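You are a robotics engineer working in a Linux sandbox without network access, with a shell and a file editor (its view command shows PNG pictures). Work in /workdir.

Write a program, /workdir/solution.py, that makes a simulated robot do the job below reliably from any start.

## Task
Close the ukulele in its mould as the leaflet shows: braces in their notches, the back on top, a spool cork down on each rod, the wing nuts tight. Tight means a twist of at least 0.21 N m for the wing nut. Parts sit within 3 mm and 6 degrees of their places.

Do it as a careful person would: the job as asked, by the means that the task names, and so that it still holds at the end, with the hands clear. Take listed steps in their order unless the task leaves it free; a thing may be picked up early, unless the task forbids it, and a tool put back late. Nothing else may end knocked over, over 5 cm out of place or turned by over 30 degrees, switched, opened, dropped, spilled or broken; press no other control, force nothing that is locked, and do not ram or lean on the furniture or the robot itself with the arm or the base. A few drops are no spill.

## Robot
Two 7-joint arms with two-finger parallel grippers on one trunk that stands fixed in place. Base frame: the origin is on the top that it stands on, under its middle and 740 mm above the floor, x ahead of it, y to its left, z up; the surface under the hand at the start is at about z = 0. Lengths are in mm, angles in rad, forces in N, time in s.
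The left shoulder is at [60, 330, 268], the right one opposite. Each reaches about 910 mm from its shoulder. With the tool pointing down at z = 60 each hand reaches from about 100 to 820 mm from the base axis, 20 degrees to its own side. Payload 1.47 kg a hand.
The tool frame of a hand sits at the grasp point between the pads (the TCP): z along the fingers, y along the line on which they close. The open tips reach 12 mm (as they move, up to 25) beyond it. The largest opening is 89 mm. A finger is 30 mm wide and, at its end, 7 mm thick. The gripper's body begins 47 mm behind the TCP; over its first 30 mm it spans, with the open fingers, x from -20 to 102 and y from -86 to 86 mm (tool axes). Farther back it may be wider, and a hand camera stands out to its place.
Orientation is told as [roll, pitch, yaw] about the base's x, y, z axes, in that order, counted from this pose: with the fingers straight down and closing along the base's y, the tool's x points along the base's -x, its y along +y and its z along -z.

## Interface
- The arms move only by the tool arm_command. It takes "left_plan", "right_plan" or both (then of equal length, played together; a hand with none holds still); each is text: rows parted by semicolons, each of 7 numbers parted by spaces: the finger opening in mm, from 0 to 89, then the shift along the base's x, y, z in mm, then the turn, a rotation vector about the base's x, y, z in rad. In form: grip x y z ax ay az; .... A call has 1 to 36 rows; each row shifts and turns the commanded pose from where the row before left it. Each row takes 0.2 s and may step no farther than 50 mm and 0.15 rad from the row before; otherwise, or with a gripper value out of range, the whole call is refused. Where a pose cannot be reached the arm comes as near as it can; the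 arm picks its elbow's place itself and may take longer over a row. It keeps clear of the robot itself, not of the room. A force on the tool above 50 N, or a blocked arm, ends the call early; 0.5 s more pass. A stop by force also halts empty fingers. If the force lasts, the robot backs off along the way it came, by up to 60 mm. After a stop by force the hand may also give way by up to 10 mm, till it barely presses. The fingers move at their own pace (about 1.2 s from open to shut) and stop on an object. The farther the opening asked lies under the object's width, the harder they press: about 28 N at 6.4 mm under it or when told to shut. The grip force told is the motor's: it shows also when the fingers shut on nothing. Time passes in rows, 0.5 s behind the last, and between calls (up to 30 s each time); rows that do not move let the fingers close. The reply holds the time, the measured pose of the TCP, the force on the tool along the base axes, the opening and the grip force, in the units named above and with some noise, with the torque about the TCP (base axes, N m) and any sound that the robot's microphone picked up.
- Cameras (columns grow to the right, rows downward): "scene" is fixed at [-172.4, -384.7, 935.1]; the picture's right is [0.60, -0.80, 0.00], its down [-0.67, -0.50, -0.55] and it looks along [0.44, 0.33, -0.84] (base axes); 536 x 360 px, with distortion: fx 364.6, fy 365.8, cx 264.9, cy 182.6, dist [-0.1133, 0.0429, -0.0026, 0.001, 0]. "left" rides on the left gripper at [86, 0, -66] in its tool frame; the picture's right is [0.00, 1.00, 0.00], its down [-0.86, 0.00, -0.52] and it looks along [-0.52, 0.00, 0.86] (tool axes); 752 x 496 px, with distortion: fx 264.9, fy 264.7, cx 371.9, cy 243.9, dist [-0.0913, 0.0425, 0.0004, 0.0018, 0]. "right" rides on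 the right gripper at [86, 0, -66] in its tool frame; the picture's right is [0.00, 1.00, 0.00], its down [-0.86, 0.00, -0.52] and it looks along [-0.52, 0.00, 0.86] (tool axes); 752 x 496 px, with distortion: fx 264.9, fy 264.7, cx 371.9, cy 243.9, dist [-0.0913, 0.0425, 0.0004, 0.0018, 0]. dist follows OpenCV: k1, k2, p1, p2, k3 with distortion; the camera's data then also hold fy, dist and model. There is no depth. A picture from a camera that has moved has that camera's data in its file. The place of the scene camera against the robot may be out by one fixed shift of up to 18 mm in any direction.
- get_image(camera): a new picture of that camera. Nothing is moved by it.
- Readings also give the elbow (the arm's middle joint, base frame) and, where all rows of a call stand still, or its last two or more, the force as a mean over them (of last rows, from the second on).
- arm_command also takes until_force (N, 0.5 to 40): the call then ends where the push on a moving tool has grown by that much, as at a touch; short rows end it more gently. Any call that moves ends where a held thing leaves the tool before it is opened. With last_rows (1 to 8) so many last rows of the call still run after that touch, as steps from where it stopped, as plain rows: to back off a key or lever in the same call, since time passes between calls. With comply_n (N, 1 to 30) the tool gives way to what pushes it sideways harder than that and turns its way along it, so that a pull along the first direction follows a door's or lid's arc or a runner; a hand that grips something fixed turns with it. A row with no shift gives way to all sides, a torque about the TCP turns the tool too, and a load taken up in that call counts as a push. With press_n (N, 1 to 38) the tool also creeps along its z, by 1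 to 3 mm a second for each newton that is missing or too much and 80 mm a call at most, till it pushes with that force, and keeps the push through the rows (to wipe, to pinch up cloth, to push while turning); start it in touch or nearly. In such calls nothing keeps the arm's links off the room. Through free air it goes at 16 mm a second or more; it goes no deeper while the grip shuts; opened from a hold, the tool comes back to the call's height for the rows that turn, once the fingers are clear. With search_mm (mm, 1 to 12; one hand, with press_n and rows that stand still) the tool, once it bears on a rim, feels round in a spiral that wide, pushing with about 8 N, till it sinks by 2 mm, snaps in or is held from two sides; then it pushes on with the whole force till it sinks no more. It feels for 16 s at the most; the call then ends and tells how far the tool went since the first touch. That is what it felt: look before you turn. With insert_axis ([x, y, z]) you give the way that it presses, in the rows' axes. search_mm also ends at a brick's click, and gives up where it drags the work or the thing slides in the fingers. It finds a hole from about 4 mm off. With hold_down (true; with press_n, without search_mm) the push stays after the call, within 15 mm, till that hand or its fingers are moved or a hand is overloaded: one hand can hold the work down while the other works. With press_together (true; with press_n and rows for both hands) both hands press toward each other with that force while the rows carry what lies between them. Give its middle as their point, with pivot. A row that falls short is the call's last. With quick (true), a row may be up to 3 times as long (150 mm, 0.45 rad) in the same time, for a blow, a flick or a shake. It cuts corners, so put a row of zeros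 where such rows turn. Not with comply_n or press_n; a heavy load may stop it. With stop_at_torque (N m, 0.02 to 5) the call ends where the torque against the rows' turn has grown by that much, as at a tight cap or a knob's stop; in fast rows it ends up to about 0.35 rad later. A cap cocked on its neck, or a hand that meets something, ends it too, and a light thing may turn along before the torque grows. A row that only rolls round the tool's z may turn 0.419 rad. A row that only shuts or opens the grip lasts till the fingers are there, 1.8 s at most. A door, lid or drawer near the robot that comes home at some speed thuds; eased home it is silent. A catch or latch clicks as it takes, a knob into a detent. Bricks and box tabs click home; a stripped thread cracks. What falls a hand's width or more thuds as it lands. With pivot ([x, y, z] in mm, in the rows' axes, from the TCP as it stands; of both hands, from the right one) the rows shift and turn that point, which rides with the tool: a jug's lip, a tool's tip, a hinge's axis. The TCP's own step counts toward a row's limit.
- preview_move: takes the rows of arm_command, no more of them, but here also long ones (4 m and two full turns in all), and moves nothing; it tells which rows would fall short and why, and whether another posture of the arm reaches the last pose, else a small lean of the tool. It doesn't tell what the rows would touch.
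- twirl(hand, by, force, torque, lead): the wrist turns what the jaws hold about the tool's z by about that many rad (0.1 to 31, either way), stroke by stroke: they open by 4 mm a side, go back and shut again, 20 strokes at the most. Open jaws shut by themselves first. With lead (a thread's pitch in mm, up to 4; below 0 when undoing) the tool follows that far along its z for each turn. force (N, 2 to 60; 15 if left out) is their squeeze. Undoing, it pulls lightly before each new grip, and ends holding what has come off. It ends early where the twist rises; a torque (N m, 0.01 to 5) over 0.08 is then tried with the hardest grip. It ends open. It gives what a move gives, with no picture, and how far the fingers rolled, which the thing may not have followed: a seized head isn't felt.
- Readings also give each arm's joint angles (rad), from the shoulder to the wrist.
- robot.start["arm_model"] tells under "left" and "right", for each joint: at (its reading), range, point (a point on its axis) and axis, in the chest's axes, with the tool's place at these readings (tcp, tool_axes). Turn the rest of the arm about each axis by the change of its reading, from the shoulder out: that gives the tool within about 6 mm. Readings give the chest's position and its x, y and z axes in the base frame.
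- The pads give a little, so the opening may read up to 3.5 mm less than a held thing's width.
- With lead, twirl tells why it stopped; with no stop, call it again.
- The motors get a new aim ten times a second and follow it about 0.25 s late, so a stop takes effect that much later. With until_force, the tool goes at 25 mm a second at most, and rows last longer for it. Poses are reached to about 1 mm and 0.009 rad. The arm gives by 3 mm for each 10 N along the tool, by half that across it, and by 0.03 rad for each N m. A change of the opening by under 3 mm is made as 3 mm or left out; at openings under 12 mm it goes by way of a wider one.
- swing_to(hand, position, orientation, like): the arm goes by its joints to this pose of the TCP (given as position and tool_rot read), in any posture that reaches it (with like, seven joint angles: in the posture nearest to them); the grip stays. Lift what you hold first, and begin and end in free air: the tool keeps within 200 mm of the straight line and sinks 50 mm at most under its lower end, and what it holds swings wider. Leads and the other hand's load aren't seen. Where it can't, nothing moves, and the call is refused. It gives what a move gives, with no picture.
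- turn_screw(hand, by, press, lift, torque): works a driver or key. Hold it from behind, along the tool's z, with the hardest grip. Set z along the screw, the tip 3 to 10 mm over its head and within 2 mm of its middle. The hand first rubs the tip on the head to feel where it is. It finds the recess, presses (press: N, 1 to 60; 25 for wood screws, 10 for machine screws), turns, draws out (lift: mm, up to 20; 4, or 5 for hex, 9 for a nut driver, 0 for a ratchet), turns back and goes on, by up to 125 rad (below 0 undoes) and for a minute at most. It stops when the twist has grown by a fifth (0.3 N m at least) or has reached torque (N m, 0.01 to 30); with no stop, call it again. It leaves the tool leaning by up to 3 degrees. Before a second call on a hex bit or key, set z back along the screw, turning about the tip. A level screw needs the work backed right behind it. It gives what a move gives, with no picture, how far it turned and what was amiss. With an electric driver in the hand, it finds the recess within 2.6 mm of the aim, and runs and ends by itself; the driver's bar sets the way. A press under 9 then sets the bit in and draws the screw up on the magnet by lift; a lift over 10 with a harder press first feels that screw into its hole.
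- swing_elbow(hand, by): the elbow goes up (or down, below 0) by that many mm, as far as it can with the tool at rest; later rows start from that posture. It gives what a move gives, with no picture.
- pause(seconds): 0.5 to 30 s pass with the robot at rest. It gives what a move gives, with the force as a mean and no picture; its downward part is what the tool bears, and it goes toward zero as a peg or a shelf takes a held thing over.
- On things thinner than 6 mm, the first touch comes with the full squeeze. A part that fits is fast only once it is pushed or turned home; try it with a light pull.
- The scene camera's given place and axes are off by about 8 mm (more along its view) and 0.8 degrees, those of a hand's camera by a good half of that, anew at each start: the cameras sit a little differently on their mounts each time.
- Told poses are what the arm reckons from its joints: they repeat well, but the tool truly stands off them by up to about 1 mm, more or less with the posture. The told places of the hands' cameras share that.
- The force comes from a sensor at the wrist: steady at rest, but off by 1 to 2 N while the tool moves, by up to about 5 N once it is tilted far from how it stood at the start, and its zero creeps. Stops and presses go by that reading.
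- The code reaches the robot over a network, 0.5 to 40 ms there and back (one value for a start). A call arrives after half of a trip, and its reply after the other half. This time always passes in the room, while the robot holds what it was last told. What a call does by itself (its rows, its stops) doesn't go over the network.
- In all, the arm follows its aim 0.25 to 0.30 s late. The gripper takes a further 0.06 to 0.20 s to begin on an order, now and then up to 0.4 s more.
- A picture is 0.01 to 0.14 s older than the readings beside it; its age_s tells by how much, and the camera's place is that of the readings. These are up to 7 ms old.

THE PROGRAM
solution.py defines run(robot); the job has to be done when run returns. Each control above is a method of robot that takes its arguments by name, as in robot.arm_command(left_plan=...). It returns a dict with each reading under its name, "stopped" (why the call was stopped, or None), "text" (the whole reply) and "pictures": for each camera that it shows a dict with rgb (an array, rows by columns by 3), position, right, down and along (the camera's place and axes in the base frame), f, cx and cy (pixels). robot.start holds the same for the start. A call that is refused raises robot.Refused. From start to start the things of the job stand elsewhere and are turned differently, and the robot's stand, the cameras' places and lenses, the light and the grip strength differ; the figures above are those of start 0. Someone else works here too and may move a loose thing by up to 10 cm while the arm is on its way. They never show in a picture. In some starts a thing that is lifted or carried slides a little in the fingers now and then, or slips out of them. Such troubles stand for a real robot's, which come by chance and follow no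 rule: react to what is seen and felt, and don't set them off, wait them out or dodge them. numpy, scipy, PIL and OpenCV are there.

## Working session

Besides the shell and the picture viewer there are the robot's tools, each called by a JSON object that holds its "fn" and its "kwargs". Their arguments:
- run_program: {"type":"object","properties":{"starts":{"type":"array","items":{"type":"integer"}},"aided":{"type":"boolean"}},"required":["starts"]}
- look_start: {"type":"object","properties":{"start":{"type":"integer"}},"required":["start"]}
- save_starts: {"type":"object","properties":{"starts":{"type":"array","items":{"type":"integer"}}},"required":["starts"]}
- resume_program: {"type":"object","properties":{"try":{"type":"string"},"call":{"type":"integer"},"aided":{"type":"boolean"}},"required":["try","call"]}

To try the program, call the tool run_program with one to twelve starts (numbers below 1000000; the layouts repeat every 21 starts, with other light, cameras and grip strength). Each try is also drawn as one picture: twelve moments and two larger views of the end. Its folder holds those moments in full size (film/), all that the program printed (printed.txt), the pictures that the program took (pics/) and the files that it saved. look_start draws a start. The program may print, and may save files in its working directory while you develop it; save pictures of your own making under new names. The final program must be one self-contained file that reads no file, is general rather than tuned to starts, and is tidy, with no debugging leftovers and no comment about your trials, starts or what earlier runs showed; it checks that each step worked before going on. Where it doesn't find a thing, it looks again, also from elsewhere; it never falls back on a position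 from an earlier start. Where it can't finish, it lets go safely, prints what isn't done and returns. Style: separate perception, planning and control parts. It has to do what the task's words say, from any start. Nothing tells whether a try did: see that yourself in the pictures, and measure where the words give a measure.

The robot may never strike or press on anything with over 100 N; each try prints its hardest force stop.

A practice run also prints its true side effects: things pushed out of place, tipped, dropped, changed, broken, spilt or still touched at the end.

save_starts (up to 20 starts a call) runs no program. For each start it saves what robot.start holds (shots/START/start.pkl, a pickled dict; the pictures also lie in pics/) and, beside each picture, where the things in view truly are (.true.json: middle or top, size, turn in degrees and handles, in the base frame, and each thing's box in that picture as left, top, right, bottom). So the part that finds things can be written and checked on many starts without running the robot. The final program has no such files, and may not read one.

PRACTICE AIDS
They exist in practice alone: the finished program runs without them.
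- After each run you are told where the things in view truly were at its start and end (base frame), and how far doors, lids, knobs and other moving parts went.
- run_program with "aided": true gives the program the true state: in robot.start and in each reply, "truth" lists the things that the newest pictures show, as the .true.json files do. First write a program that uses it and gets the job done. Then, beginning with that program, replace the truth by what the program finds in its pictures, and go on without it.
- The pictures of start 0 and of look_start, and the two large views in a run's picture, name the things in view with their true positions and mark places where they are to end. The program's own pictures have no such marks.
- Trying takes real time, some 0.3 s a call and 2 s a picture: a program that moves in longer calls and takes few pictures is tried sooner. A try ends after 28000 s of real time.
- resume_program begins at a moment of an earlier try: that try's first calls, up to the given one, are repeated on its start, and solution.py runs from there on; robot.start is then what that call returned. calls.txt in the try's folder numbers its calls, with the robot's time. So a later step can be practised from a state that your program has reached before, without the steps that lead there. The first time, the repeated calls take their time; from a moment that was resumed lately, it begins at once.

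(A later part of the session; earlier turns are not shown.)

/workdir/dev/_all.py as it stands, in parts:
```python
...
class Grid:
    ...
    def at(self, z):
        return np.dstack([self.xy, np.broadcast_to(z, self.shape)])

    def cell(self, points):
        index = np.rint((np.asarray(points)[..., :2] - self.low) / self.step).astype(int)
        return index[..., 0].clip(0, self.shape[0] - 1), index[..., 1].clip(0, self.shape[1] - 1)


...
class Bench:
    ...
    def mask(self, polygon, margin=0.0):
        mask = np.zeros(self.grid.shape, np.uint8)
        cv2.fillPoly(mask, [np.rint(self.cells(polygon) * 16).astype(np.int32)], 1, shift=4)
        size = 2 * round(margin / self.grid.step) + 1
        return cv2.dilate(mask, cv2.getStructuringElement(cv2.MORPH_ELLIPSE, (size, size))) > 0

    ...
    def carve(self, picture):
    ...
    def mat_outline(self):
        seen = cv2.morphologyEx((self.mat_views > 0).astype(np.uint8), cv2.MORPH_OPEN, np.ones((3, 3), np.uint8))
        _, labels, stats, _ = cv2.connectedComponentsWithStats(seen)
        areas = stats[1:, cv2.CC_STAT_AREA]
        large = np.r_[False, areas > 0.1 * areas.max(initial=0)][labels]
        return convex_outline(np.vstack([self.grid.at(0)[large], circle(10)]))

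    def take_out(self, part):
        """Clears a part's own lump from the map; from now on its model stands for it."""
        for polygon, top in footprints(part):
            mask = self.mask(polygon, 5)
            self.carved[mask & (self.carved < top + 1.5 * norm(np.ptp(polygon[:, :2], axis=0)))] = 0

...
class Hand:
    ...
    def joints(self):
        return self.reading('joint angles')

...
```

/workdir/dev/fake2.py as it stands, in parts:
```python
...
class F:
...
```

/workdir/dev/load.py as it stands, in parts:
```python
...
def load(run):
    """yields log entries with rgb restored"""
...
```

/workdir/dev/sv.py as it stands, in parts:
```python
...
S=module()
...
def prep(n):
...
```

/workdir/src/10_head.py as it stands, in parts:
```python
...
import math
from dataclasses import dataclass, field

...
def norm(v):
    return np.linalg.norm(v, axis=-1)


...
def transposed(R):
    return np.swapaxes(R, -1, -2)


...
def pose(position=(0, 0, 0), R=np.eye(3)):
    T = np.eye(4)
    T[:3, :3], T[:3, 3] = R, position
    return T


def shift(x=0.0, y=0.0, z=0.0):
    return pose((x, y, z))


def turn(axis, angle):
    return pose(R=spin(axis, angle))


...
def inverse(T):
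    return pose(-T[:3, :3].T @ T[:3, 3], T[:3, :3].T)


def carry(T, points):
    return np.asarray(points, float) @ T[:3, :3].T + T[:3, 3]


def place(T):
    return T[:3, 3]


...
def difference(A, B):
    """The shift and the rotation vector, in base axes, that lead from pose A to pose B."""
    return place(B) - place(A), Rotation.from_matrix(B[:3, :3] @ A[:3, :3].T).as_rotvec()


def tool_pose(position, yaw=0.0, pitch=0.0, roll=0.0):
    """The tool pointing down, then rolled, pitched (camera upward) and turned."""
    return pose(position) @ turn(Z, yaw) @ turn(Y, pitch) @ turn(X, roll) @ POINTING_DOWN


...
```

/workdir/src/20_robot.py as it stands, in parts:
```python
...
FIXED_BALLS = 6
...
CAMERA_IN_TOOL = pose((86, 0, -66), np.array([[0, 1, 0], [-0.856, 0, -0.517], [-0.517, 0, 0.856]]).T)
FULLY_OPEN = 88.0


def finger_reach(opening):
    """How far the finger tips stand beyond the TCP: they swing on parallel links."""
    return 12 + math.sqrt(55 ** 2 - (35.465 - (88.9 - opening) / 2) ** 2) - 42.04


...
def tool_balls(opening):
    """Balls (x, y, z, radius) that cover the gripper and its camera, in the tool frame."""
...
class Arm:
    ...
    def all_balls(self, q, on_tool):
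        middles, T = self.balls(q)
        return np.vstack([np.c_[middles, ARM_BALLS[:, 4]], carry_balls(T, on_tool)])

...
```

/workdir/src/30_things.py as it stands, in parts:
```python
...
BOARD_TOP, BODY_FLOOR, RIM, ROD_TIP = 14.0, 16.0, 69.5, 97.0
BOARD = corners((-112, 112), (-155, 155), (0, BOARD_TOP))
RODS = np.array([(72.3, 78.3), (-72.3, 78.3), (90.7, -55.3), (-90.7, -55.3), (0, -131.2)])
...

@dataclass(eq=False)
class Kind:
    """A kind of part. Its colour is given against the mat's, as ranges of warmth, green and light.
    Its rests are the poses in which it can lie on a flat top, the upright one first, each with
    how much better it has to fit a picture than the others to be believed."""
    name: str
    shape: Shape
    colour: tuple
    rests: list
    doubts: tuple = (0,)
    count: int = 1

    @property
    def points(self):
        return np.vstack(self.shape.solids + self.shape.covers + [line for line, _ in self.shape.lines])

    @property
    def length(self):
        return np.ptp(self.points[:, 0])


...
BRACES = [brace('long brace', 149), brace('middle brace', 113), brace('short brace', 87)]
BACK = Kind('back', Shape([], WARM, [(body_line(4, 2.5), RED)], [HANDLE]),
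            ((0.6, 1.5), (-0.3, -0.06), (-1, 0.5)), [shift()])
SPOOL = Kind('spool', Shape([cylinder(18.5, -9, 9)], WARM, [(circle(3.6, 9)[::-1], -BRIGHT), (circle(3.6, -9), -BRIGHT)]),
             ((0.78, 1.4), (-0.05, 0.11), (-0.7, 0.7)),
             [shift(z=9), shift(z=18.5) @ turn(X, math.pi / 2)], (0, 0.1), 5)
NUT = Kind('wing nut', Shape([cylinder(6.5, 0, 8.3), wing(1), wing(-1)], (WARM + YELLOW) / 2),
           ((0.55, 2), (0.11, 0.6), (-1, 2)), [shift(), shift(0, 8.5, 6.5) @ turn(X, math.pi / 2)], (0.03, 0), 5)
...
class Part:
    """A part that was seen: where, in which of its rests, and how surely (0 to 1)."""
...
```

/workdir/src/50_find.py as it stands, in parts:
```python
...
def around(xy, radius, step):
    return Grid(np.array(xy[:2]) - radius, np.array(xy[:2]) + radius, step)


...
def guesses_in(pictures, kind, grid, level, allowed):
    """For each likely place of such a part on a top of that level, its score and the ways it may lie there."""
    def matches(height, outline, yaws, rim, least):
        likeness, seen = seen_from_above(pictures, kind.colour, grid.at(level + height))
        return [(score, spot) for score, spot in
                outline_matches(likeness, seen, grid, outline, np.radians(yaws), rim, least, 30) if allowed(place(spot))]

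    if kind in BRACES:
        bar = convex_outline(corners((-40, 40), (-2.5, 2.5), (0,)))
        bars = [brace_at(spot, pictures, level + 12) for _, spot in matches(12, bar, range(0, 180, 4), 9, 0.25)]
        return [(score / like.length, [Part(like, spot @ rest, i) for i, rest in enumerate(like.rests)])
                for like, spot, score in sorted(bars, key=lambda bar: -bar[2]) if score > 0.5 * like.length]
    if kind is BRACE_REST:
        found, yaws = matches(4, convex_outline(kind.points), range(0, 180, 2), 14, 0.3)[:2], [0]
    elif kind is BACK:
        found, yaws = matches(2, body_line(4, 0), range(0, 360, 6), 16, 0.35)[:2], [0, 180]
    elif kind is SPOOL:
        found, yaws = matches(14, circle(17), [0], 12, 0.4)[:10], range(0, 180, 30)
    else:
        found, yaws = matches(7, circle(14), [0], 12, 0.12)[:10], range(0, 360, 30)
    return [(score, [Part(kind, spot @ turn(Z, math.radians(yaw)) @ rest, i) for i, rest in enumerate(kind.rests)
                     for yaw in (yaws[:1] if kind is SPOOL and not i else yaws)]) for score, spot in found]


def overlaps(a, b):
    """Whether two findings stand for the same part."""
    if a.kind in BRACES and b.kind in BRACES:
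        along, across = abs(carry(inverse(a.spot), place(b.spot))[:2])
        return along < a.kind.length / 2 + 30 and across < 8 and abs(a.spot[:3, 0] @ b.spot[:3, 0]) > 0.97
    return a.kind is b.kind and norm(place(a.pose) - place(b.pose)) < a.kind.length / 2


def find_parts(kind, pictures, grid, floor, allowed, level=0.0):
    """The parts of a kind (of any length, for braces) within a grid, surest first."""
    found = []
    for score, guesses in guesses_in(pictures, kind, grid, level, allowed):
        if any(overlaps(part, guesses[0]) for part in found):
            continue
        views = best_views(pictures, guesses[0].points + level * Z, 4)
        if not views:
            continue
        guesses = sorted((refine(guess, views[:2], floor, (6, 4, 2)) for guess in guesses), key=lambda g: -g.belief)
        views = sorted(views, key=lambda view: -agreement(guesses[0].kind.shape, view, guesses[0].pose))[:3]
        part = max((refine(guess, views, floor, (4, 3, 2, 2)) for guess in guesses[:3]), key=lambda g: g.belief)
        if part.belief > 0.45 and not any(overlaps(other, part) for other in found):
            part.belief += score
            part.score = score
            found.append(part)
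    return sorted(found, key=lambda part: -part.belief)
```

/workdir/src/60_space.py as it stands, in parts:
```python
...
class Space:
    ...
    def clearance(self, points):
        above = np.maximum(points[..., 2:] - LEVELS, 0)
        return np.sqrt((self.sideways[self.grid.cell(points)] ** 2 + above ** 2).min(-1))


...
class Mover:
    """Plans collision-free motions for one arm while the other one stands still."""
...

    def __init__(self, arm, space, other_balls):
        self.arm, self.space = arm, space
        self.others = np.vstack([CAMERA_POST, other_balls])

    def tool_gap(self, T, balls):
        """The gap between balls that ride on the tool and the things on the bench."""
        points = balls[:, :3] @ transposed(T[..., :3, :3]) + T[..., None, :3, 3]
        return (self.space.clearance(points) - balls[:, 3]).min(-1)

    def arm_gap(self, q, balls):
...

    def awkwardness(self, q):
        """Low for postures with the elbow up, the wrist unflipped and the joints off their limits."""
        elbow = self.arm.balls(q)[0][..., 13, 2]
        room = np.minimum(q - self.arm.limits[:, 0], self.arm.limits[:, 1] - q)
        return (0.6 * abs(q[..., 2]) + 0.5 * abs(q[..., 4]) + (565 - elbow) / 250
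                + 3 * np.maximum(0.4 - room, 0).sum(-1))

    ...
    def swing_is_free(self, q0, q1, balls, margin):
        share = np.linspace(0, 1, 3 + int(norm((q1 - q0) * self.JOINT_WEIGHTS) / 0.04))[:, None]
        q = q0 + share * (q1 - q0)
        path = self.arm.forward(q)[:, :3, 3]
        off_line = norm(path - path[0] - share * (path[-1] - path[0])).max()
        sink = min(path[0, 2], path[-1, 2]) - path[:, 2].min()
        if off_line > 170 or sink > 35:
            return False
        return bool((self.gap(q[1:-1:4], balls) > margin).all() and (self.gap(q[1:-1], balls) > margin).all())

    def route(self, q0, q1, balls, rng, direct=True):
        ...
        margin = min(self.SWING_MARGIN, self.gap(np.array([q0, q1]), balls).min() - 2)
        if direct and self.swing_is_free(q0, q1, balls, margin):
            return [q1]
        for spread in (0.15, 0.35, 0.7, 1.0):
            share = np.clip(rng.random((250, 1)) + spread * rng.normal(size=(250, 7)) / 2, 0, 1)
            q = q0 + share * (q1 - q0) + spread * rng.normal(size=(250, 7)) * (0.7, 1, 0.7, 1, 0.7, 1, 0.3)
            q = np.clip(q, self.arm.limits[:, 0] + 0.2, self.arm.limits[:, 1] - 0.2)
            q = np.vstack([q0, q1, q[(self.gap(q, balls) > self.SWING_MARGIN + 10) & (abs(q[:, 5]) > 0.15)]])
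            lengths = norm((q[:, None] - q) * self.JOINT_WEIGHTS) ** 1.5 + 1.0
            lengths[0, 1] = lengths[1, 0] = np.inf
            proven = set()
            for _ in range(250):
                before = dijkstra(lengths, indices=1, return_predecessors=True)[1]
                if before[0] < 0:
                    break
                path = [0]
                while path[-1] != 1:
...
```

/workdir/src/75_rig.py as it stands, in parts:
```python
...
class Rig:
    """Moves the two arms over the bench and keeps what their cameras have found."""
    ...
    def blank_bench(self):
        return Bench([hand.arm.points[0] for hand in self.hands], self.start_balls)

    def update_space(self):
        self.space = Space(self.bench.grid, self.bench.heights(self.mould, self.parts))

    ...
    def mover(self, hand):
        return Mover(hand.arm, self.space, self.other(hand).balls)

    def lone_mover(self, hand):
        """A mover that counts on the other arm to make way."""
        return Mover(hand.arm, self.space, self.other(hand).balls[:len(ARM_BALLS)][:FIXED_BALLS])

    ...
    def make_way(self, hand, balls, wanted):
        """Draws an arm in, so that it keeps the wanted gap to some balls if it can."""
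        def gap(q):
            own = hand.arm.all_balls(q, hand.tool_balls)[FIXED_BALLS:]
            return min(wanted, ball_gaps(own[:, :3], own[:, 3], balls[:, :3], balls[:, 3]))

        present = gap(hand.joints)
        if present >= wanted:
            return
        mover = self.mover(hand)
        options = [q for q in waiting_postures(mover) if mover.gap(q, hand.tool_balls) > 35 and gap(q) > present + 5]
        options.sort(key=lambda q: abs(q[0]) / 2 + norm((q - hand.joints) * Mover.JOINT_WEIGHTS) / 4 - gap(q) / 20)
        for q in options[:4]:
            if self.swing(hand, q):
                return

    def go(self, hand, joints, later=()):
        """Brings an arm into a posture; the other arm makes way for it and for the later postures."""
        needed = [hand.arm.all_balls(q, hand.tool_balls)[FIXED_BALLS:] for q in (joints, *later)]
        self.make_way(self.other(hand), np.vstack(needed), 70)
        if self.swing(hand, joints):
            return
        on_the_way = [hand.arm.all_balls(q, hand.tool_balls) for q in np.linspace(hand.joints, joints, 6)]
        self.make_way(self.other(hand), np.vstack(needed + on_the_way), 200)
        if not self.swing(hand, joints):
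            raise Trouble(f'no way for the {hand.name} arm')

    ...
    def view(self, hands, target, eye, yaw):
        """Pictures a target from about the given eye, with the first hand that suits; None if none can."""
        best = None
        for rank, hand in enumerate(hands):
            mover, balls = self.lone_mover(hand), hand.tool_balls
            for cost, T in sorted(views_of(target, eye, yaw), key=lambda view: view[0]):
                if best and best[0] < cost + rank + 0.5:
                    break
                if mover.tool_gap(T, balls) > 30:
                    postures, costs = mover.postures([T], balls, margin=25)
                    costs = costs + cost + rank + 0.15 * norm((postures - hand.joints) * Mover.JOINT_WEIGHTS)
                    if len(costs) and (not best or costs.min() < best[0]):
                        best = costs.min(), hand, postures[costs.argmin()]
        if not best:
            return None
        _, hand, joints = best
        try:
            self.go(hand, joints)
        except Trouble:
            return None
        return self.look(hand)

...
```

```bash
cd /workdir; python3 - <<'E'
p='src/50_find.py'; s=open(p).read()
s=s.replace('''        return [(score, spot) for score, spot in
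''','''        return [(min(1, score / least / 2), spot) for score, spot in
''').replace("12, 0.12)","12, 0.13)")
s=s.replace('''        if part.belief > 0.45 and not any(overlaps(other, part) for other in found):
            part.belief += score
            part.score = score
''','''        part.belief *= score
        if part.belief > 0.5 and not any(overlaps(other, part) for other in found):
''')
open(p,'w').write(s)
p='src/60_space.py'; s=open(p).read()
s=s.replace('''    def __init__(self, arm, space, other_balls):
        self.arm, self.space = arm, space
''','''    def __init__(self, arm, joints, space, other_balls):
        self.arm, self.joints, self.space = arm, joints, space
''')
s=s.replace('''        return (self.space.clearance(points) - balls[:, 3]).min(-1)
''','''        above_bench = np.where(balls[:, 3] > BLADE, points[..., 2], np.inf)
        return (np.minimum(self.space.clearance(points), above_bench) - balls[:, 3]).min(-1)
''')
s=s.replace('''    def awkwardness(self, q):''','''    def travel(self, q0, q1):
        return norm((q1 - q0) * self.JOINT_WEIGHTS)

    def awkwardness(self, q):''')
s=s.replace("3 + int(norm((q1 - q0) * self.JOINT_WEIGHTS) / 0.04)","3 + int(self.travel(q0, q1) / 0.04)").replace("lengths = norm((q[:, None] - q) * self.JOINT_WEIGHTS) ** 1.5","lengths = self.travel(q, q[:, None]) ** 1.5")
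open(p,'w').write(s)
p='src/20_robot.py'; s=open(p).read()
s=s.replace("FULLY_OPEN = 88.0\n","FULLY_OPEN = 88.0\nBLADE = 6.0  # the balls up to this radius are those of the fingers' blades\n")
open(p,'w').write(s)
p='src/75_rig.py'; s=open(p).read()
s=s.replace("Mover(hand.arm, self.space","Mover(hand.arm, hand.joints, self.space").replace("norm((q - hand.joints) * Mover.JOINT_WEIGHTS)","mover.travel(hand.joints, q)").replace("norm((postures - hand.joints) * Mover.JOINT_WEIGHTS)","mover.travel(hand.joints, postures)")
open(p,'w').write(s)
p='src/30_things.py'; s=open(p).read()
s+='''@dataclass(eq=False)
class Seat:
    """Where a part belongs, in the mould's frame; the turns that it may have there; and how far
    above that place it begins to enter."""
    kind: Kind
    pose: np.ndarray
    yaws: np.ndarray
    entry: float
    part: Part = None


def seats_by_step():
    any_yaw = np.radians(range(0, 360, 30))
    return [[Seat(kind, shift(0, y, 63.5), np.radians((0, 180)), 13) for kind, y in zip(BRACES, (-59.7, 74.6, 21.6))],
            [Seat(BACK, shift(z=70.3), np.zeros(1), 27)],
            [Seat(SPOOL, shift(*rod, 82), any_yaw, 24) for rod in RODS],
            [Seat(NUT, shift(*rod, 96), any_yaw, 1) for rod in RODS]]


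'''
open(p,'w').write(s)
E
cat > src/64_grasps.py <<'E'
# ======================================================================================
# Planning: grasps, and moves of parts
# ======================================================================================

@dataclass(eq=False)
class Grasp:
    """The tool's pose in a part's frame, the part's width there, and the opening to come with.

    A grasp is fine if the part can be fitted with it. With tips_up the part can be stood upright.
    A cramped one has a finger so near the mould's board that it must find its depth by feel."""
    tool: np.ndarray
    width: float
    opening: float
    cost: float
    fine: bool = False
    tips_up: bool = False
    cramped: bool = False


def pinch(x, y, low, yaw, pitch, width):
    """The tool pose whose finger tips, shut on that width, meet over (x, y) and end at the height low."""
    lean, toward_corner = tool_pose((0, 0, 0), yaw, pitch), np.clip(pitch * 30, -11, 11)
    tip = carry(lean, (-toward_corner, 0, finger_reach(width)))
    return shift(*((x, y, low + (15 - abs(toward_corner)) * abs(math.sin(pitch))) - tip)) @ lean


def grasps_of(kind, rest):
    """The ways to take a part that lies in one of its rests."""
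    found, pitches, quarter = [], (0, 0.3, -0.3, 0.55, -0.5, 0.8), math.pi / 2

    def add(x, y, low, yaws, pitches, width, rooms, cost=0.0, **uses):
        for yaw, pitch, (rank, room) in itertools.product(yaws, pitches, enumerate(rooms)):
            tool = inverse(kind.rests[rest]) @ pinch(x, y, low, yaw, pitch, width)
            found.append(Grasp(tool, width, width + room, cost + 2.5 * abs(pitch) + 0.3 * rank, **uses))

    if kind in BRACES:
        end = kind.length / 2
        for x in (0, 12, -12, end - 30, 30 - end, end - 12, 12 - end):
            for low, cost in ((1.5, 0), (4, 1)) if rest else ((3, 0), (6.5, 0.6)):
                add(x, 0, low, (0, math.pi), pitches, 13 if rest else 7, (17, 9), cost + abs(x) / 30, fine=not rest)
    elif kind is BACK:
        add(0, -8.5, 8, (quarter, -quarter), pitches, 22, (22,), fine=True)
    elif kind is SPOOL and not rest:
        add(0, 0, 4, np.radians(range(0, 360, 15)), pitches, 37, (18, 10), fine=True)
    elif kind is NUT and not rest:
        add(0, 0, 11, (0, math.pi), (0,), 2.6, (19,), fine=True)
        add(0, 0, 10, (0, math.pi), pitches[1:], 2.6, (19,))
        add(0, 0, 2, (0, math.pi), (0,), 13, (12,), 0.5)
        add(0, 0, 7, (quarter, -quarter), pitches, 32.6, (14,), 0.5)
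    elif kind is NUT:
        add(0, -12, 1.3, (quarter,), (0,), 32.6, (14, 9), tips_up=True)
        add(0, -4, 1.3, (quarter, -quarter), pitches, 32.6, (14, 9), 0.2)
        add(0, 0, 1.3, (0, math.pi), (0,), 16.8, (14, 9), 0.4)
    return found


def cramped_grasps(part, mould):
    """Pinches at the ends of a brace that lies along the board, with one finger hard by its side."""
    found, end = [], part.kind.length / 2 - 3
    for x, side, yaw in itertools.product((end, -end), (1, -1), (0, math.pi)):
        flank = carry(part.pose, [(x - np.sign(x) * inward, side * 3.5, 6.5) for inward in (0, 15)])
        gap = (abs(carry(inverse(mould), flank)[:, :2]) - BOARD[-1, :2]).max(1).min()
        beside = carry(inverse(mould), flank[0] + 12 * side * part.pose[:3, 1])
        depth = 7 if gap > 8.5 else flank[:, 2].min() - BOARD_TOP
        if (abs(beside[:2]) < BOARD[-1, :2]).all() and depth > 1:
            tool = shift(0, -3.3 * side, 6.5 - 13) @ pinch(x, 0, 6, yaw, 0, 7)
            found.append(Grasp(tool, 7, 16, 3 - depth / 4, cramped=True))
    return found


def part_balls(part):
    """Balls that cover a part."""
    points = part.kind.points
    if part.kind in BRACES:
        points = np.linspace(-X, X, 15) * part.kind.length / 2
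    elif len(points) > 30:
        points = points[::len(points) // 24]
    return np.c_[carry(part.pose, points), np.full(len(points), BLADE if part.kind in BRACES else 2)]


@dataclass(eq=False)
class Reach:
    """A pose of the tool, how far above it the arm comes in, and in which posture."""
    pose: np.ndarray
    hover: float
    joints: np.ndarray
    cost: float


@dataclass(eq=False)
class Move:
    """Taking a part and putting it into a seat, or down elsewhere as the part `laid`."""
    mover: Mover
    part: Part
    grasp: Grasp
    take: Reach
    put: Reach
    cost: float
    seat: Seat = None
    laid: Part = None


def cheapest(options, work_out, patience, most=400):
    """Works out options, each with its least cost, from the cheapest on, till some more have worked."""
    found = []
    for least, option in sorted(options, key=lambda option: option[0])[:most]:
        if not np.isfinite(least) or len(found) >= patience or any(least > result.cost for result in found):
            break
        result = work_out(least, option)
        if result is not None:
            found.append(result)
    return min(found, key=lambda result: result.cost, default=None)


class Planner:
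    """Chooses the hand, the grasp and the postures that bring a part toward its seat."""

    STAND_UP = 1.08

    def __init__(self, movers, mould, on_mat, shunned):
        self.movers, self.mould, self.shunned = movers, mould, shunned
        self.space = movers[0].space
        spots = around(place(mould), 450, 22).at(1).reshape(-1, 3)
        self.spots = spots[on_mat(spots) & (self.space.clearance(spots) > 32)] * (1, 1, 0)
        self.puts = {}

    def tightness(self, poses, opening, blades=True):
        """A cost for little room round the tool at each pose; infinite where there is none."""
        balls, gap = tool_balls(opening), self.movers[0].tool_gap
        body = gap(poses, balls[balls[:, 3] > BLADE])
        tips = gap(poses, balls[balls[:, 3] <= BLADE]) if blades else 5
        return np.where((body > 4) & (tips > 0.8), np.maximum(25 - body, 0) / 12 + np.maximum(4 - tips, 0) / 4, np.inf)

    def reach(self, mover, T, balls, start, cost, roll=0.0):
        """The best way for an arm to come straight down to a pose, or None."""
        hovers = np.array([90, 130, 180, 240, 300])
        gaps = np.minimum(mover.tool_gap(np.array([shift(z=z) @ T for z in hovers]), balls), 26)
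        for hover in sorted({hovers[gaps.argmax()], hovers[0]}, reverse=True):
            path = [shift(z=z) @ T for z in np.linspace(hover, 0, 2 + hover // 60)]
            postures, costs = mover.postures(path, balls, roll)
            if len(costs):
                costs = costs + 0.1 * mover.travel(start, postures) + (26 - gaps[hovers == hover][0]) / 10
                costs = costs + sum(3 for arm, tried in self.shunned if arm is mover.arm and is_like(tried, T))
                return Reach(T, hover, postures[costs.argmin()], cost + costs.min())
        return None

    def into_seat(self, mover, part, grasp, seats):
        """The best seat for a part in that grasp, with the way there."""
        key = mover, part.kind, grasp.tool[2].round(2).tobytes() if part.kind is SPOOL else grasp.tool.round(2).tobytes()
        if key not in self.puts:
            balls = np.vstack([tool_balls(grasp.width), part_balls(Part(part.kind, inverse(grasp.tool)))])
            sweep = np.linspace(0, math.pi, 7) if part.kind is NUT else np.zeros(1)
            options = []
            for seat in (seat for seat in seats if seat.kind is part.kind):
                for yaw in seat.yaws:
                    T = self.mould @ seat.pose @ turn(Z, yaw) @ grasp.tool
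                    poses = np.array([shift(z=-12 * (part.kind is NUT)) @ T @ turn(Z, roll) for roll in sweep])
                    cost = self.tightness(poses, max(grasp.opening, 42 * (part.kind is NUT)), part.kind is not NUT)
                    options.append((cost.max(), (seat, T)))

            def work_out(cost, option):
                put = self.reach(mover, option[1], balls, mover.joints, cost, sweep[-1])
                return put and Move(mover, part, grasp, None, put, put.cost, seat=option[0])

            self.puts[key] = cheapest(options, work_out, 12)
        return self.puts[key]

    def onto_bench(self, mover, part, grasp, start, seats, relays):
        """The best free spot to put a part down in that grasp, from which it can go on."""
        rest = 0 if grasp.tips_up else part.rest
        lying = part.kind.rests[part.rest]
        if grasp.tips_up:
            lying = turn(X, -self.STAND_UP) @ shift(0, -8.5, 0) @ lying
            lying = shift(z=-carry(lying, part.kind.points)[:, 2].min()) @ lying
        outline = part_balls(Part(part.kind, part.kind.rests[rest]))[:, :3] * (1, 1, 0)
        frames = np.array([pose(spot) @ turn(Z, yaw) for spot in self.spots for yaw in np.radians(range(0, 360, 30))])
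        room = self.space.clearance(outline @ transposed(frames[:, :3, :3]) + frames[:, None, :3, 3]).min(1)
        frames, room = frames[room > 20], room[room > 20]
        high_room = self.space.clearance(frames[:, :3, 3] + 90 * Z)
        radius = norm(frames[:, :2, 3] - mover.arm.points[0, :2])
        costs = (np.maximum(45 - room, 0) / 25 + np.maximum(110 - high_room, 0) / 60 + abs(radius - 420) / 300
                 + self.tightness(frames @ lying @ grasp.tool, grasp.opening))
        balls = np.vstack([tool_balls(grasp.width), part_balls(Part(part.kind, inverse(grasp.tool)))])

        def work_out(cost, frame):
            put = self.reach(mover, frame @ lying @ grasp.tool, balls, start, cost)
            laid = Part(part.kind, frame @ part.kind.rests[rest], rest)
            onward = put and self.move(laid, seats, relays - 1, patience=1)
            return onward and Move(mover, part, grasp, None, put, put.cost + onward.cost / 2, laid=laid)

        return cheapest(zip(costs + np.random.default_rng(0).random(len(costs)) / 2, frames), work_out, 4, 80)

    def move(self, part, seats, relays=0, patience=6):
        """The best move for a part; with relays it may be put down so many times on its way."""
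        grasps = [grasp for grasp in grasps_of(part.kind, part.rest) if (
            grasp.fine if not relays else grasp.tips_up if (part.kind, part.rest, relays) == (NUT, 1, 1) else True)]
        costs = [grasp.cost + self.tightness(part.pose @ grasp.tool, grasp.opening) for grasp in grasps]
        if relays and part.kind in BRACES and not part.rest:
            for grasp in cramped_grasps(part, self.mould):
                grasps.append(grasp)
                costs.append(grasp.cost + self.tightness(shift(z=8) @ part.pose @ grasp.tool, grasp.opening, False))
        failed = set()

        def work_out(cost, option):
            mover, grasp = option
            if mover in failed:
                return None
            balls = np.vstack([tool_balls(grasp.opening), part_balls(Part(part.kind, inverse(grasp.tool)))])
            take = self.reach(mover, part.pose @ grasp.tool, balls, mover.joints, cost)
            if take is None:
                return None
            if relays:
                onward = self.onto_bench(mover, part, grasp, take.joints, seats, relays)
                failed.update([mover] * (onward is None and abs(grasp.cost) < 0.5))
            else:
                onward = self.into_seat(mover, part, grasp, seats)
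            return onward and replace(onward, part=part, grasp=grasp, take=take, cost=take.cost + onward.cost)

        options = [(cost, (mover, grasp)) for cost, grasp in zip(costs, grasps) for mover in self.movers]
        return cheapest(options, work_out, 2 if relays else patience)

    def best_move(self, parts, seats):
        """The move that brings one of the parts on with the fewest relays, or None."""
        best = None
        for relays in range(3):
            for part in parts:
                if best is None or best.cost > 3 + 3 * relays:
                    move = self.move(part, seats, relays)
                    if move is not None and (best is None or move.cost + 4 * relays < best.cost):
                        best = replace(move, cost=move.cost + 4 * relays)
            if best is not None and best.cost < 8 + 4 * relays:
                break
        return best


def is_like(A, B):
    offset, rotation = difference(A, B)
    return norm(offset) < 25 and norm(rotation) < 0.25


E
sed -i 's/from dataclasses import dataclass, field/from dataclasses import dataclass, field, replace/' src/10_head.py
cat > dev/p1.py <<'E'
"""offline planning on the survey maps"""
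import sys; sys.path.insert(0,'dev')
from sv import *
from fake2 import F
def state(n):
    f=f'v/st{n}.pkl'; rob=F(n%21); rig=S.Rig(rob); kinds={k.name:k for k in S.BRACES+[S.BACK,S.SPOOL,S.NUT,S.BRACE_REST]}
    if not os.path.exists(f):
        cams,P,M,T=prep(n); m=M['left']; B=rig.blank_bench()
        for p in P: B.carve(p)
        rows=pickle.load(open(f'v/det{n}.pkl','rb'))[0]
        pickle.dump((m,B.carved,B.mat_views,[(r[1],r[8],r[3]) for r in rows if r[7]]),open(f,'wb'))
    rig.mould,rig.bench.carved,rig.bench.mat_views,parts=pickle.load(open(f,'rb'))
    rig.parts=[S.Part(kinds[k],T,r) for k,T,r in parts]
    for p in rig.parts: rig.bench.take_out(p)
    rig.update_space(); return rob,rig
def describe(m):
    g=m.grasp; T=m.take.pose; pit=np.degrees(np.arcsin(T[2,0]))
    return '%s %s r%d %s cost %.1f (%.1f,%.1f) pitch %.0f op %.0f hov %d/%d q5 %.1f/%.1f -> %s'%(m.part.kind.name,S.place(m.part.pose)[:2].round(),m.part.rest,'LR'[int(m.mover.arm.points[0,1]<0)],m.cost,m.take.cost,m.put.cost,pit,g.opening,m.take.hover,m.put.hover,m.take.joints[4],m.put.joints[4],'seat' if m.seat else ('up ' if g.tips_up else 'cramped ' if g.cramped else 'RELAY ')+str(S.place(m.laid.pose)[:2].round()))
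if __name__=='__main__':
  lim=float(sys.argv[1])
  for n in map(int,sys.argv[2:]):
    rob,rig=state(n); t=time.time(); mat=rig.bench.mask(rig.bench.mat_outline()); fixed=[]; count=0
    for seats in S.seats_by_step():
        while any(s.part is None for s in seats):
            op=[s for s in seats if s.part is None]; parts=[p for p in rig.parts if p not in fixed and any(s.kind is p.kind for s in op)]
            t1=time.time(); PL=S.Planner([rig.lone_mover(h) for h in rig.hands],rig.mould,lambda x:mat[rig.bench.grid.cell(x)],[]); m=PL.best_move(parts,op); count+=1
            if m is None or count>40:
                print(n,'NO MOVE',[(p.kind.name,S.place(p.pose)[:2].round(),p.rest) for p in parts],round(time.time()-t1))
                for p in parts: rig.parts.remove(p)
                rig.update_space(); break
            if m.take.cost+m.put.cost>lim or (m.laid and not m.grasp.tips_up) or time.time()-t1>20: print(n,describe(m),'t %.0f'%(time.time()-t1))
            h=[h for h in rig.hands if h.arm is m.mover.arm][0]
            try:
                h.readings[h.name+'_opening']=m.grasp.opening; rig.go(h,m.take.joints,m.take.hover); rig.parts.remove(m.part); rig.update_space()
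                h.held=S.Part(m.part.kind,S.inverse(m.grasp.tool)); h.readings[h.name+'_opening']=m.grasp.width; rig.go(h,m.put.joints,m.put.hover)
            except S.Trouble as e: print(n,'TROUBLE',e,'held' if h.held else 'empty',describe(m))
            h.held=None
            if m.part in rig.parts: rig.parts.remove(m.part)
            if m.seat: m.seat.part=S.Part(m.part.kind,rig.mould@m.seat.pose); fixed.append(m.seat.part); rig.parts.append(m.seat.part)
            else: rig.parts.append(m.laid)
            rig.update_space()
    print(n,'moves',count,'swings',rob.sw,'time',round(time.time()-t),flush=True)
E
python3 - <<'E'
p='/workdir/src/75_rig.py'; s=open(p).read()
s=s.replace('''    def go(self, hand, joints, later=()):
        """Brings an arm into a posture; the other arm makes way for it and for the later postures."""
        needed = [hand.arm.all_balls(q, hand.tool_balls)[FIXED_BALLS:] for q in (joints, *later)]
''','''    def go(self, hand, joints, descent=0.0):
        """Brings an arm into a posture; the other arm makes way for it and for its descent from there."""
        needed = [hand.arm.all_balls(joints, hand.tool_balls)[FIXED_BALLS:] - (0, 0, z, 0) for z in (0, descent)]
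''')
open(p,'w').write(s)
E
timeout 550 python3 dev/p1.py 0 29 | cut -c1-170
```

```text
29 short brace [413. 249.] r0 R cost 1.7 (1.3,0.4) pitch 0 op 24 hov 90/90 q5 0.0/0.0 -> seat t 0
29 long brace [  81. -126.] r0 L cost 2.0 (1.4,0.6) pitch -0 op 24 hov 90/90 q5 -0.3/-0.0 -> seat t 0
29 middle brace [ 224. -110.] r0 L cost 3.4 (2.9,0.5) pitch 15 op 16 hov 90/90 q5 -0.0/-0.2 -> seat t 0
29 back [442. 357.] r0 L cost 6.0 (5.4,0.6) pitch 32 op 44 hov 300/90 q5 2.5/-0.3 -> seat t 0
29 spool [ 658. -308.] r0 R cost 2.9 (2.3,0.7) pitch -28 op 55 hov 90/90 q5 -0.0/-0.6 -> seat t 1
29 spool [ 98. -10.] r0 L cost 2.6 (2.3,0.3) pitch -17 op 55 hov 90/90 q5 0.4/0.1 -> seat t 2
29 spool [ 346. -209.] r0 R cost 0.9 (0.6,0.3) pitch 0 op 55 hov 90/90 q5 0.0/-0.0 -> seat t 2
29 spool [ 335. -136.] r0 L cost 3.6 (3.2,0.5) pitch 32 op 55 hov 130/90 q5 -0.1/-0.0 -> seat t 2
29 spool [ 177. -310.] r0 L cost 6.1 (5.2,1.0) pitch 46 op 55 hov 130/90 q5 0.0/-0.7 -> seat t 1
29 wing nut [81. 78.] r1 L cost 8.9 (1.8,2.5) pitch -0 op 47 hov 90/90 q5 -0.0/-0.1 -> up [  84. -146.] t 2
29 wing nut [  84. -146.] r0 L cost 1.8 (1.3,0.5) pitch 0 op 22 hov 90/90 q5 -0.2/-0.0 -> seat t 0
29 wing nut [ 272. -241.] r1 L cost 13.6 (1.7,1.7) pitch -17 op 47 hov 90/90 q5 0.2/-0.7 -> RELAY [  99. -106.] t 43
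29 wing nut [  99. -106.] r1 L cost 8.2 (0.5,2.0) pitch 0 op 47 hov 90/90 q5 0.0/0.7 -> up [ -26. -124.] t 3
29 wing nut [ -26. -124.] r0 R cost 3.9 (3.3,0.5) pitch 0 op 22 hov 90/90 q5 2.2/0.0 -> seat t 0
29 wing nut [ 483. -138.] r1 R cost 17.6 (6.4,0.9) pitch 46 op 47 hov 240/90 q5 0.9/0.5 -> RELAY [77. 92.] t 23
29 wing nut [77. 92.] r1 R cost 9.2 (1.4,2.0) pitch 0 op 47 hov 90/90 q5 -0.3/0.7 -> up [-26. 118.] t 2
29 wing nut [-26. 118.] r0 L cost 3.6 (3.2,0.4) pitch 0 op 22 hov 90/90 q5 -0.5/-0.0 -> seat t 0
29 wing nut [ 650. -212.] r1 R cost 18.4 (6.7,0.9) pitch 46 op 42 hov 300/90 q5 0.7/0.5 -> RELAY [77. 92.] t 7
29 wing nut [77. 92.] r1 R cost 9.5 (1.4,2.0) pitch 0 op 47 hov 90/90 q5 -0.3/0.7 -> up [-26. 118.] t 2
29 wing nut [-26. 118.] r0 L cost 4.2 (3.2,1.0) pitch 0 op 22 hov 90/90 q5 -0.5/-0.1 -> seat t 0
29 NO MOVE [('wing nut', array([ 390., -264.]), 1)] 0
29 moves 21 swings 99 time 112
```

```bash
cd /workdir; wc -l src/*.py dev/*.py
```

```text
   121 src/10_head.py
   123 src/20_robot.py
   133 src/30_things.py
    17 src/35_grid.py
   197 src/40_picture.py
   203 src/50_find.py
    92 src/55_bench.py
   133 src/60_space.py
    37 src/62_views.py
   240 src/64_grasps.py
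    89 src/70_hand.py
   144 src/75_rig.py
  1529 dev/_all.py
     1 dev/am.py
     1 dev/am2.py
    13 dev/c1.py
    10 dev/c2.py
    18 dev/c3.py
    36 dev/c4.py
    41 dev/c5.py
    26 dev/d1.py
    11 dev/d2.py
    24 dev/e1.py
    33 dev/e2.py
    26 dev/e3.py
    20 dev/e4.py
    31 dev/e5.py
    24 dev/e6.py
    12 dev/fake.py
    18 dev/fake2.py
    13 dev/g1.py
    79 dev/kin.py
    42 dev/lib0.py
    35 dev/lib1.py
    49 dev/load.py
     6 dev/m1.py
    33 dev/m2.py
    16 dev/mont.py
    14 dev/o2.py
    26 dev/o3.py
    18 dev/o4.py
    32 dev/ortho.py
    42 dev/p1.py
    25 dev/rec.py
    67 dev/sfm.py
    22 dev/sph.py
    38 dev/sph2.py
    28 dev/sv.py
     8 dev/t1.py
    57 dev/x1.py
     6 dev/x2.py
  4059 total
```

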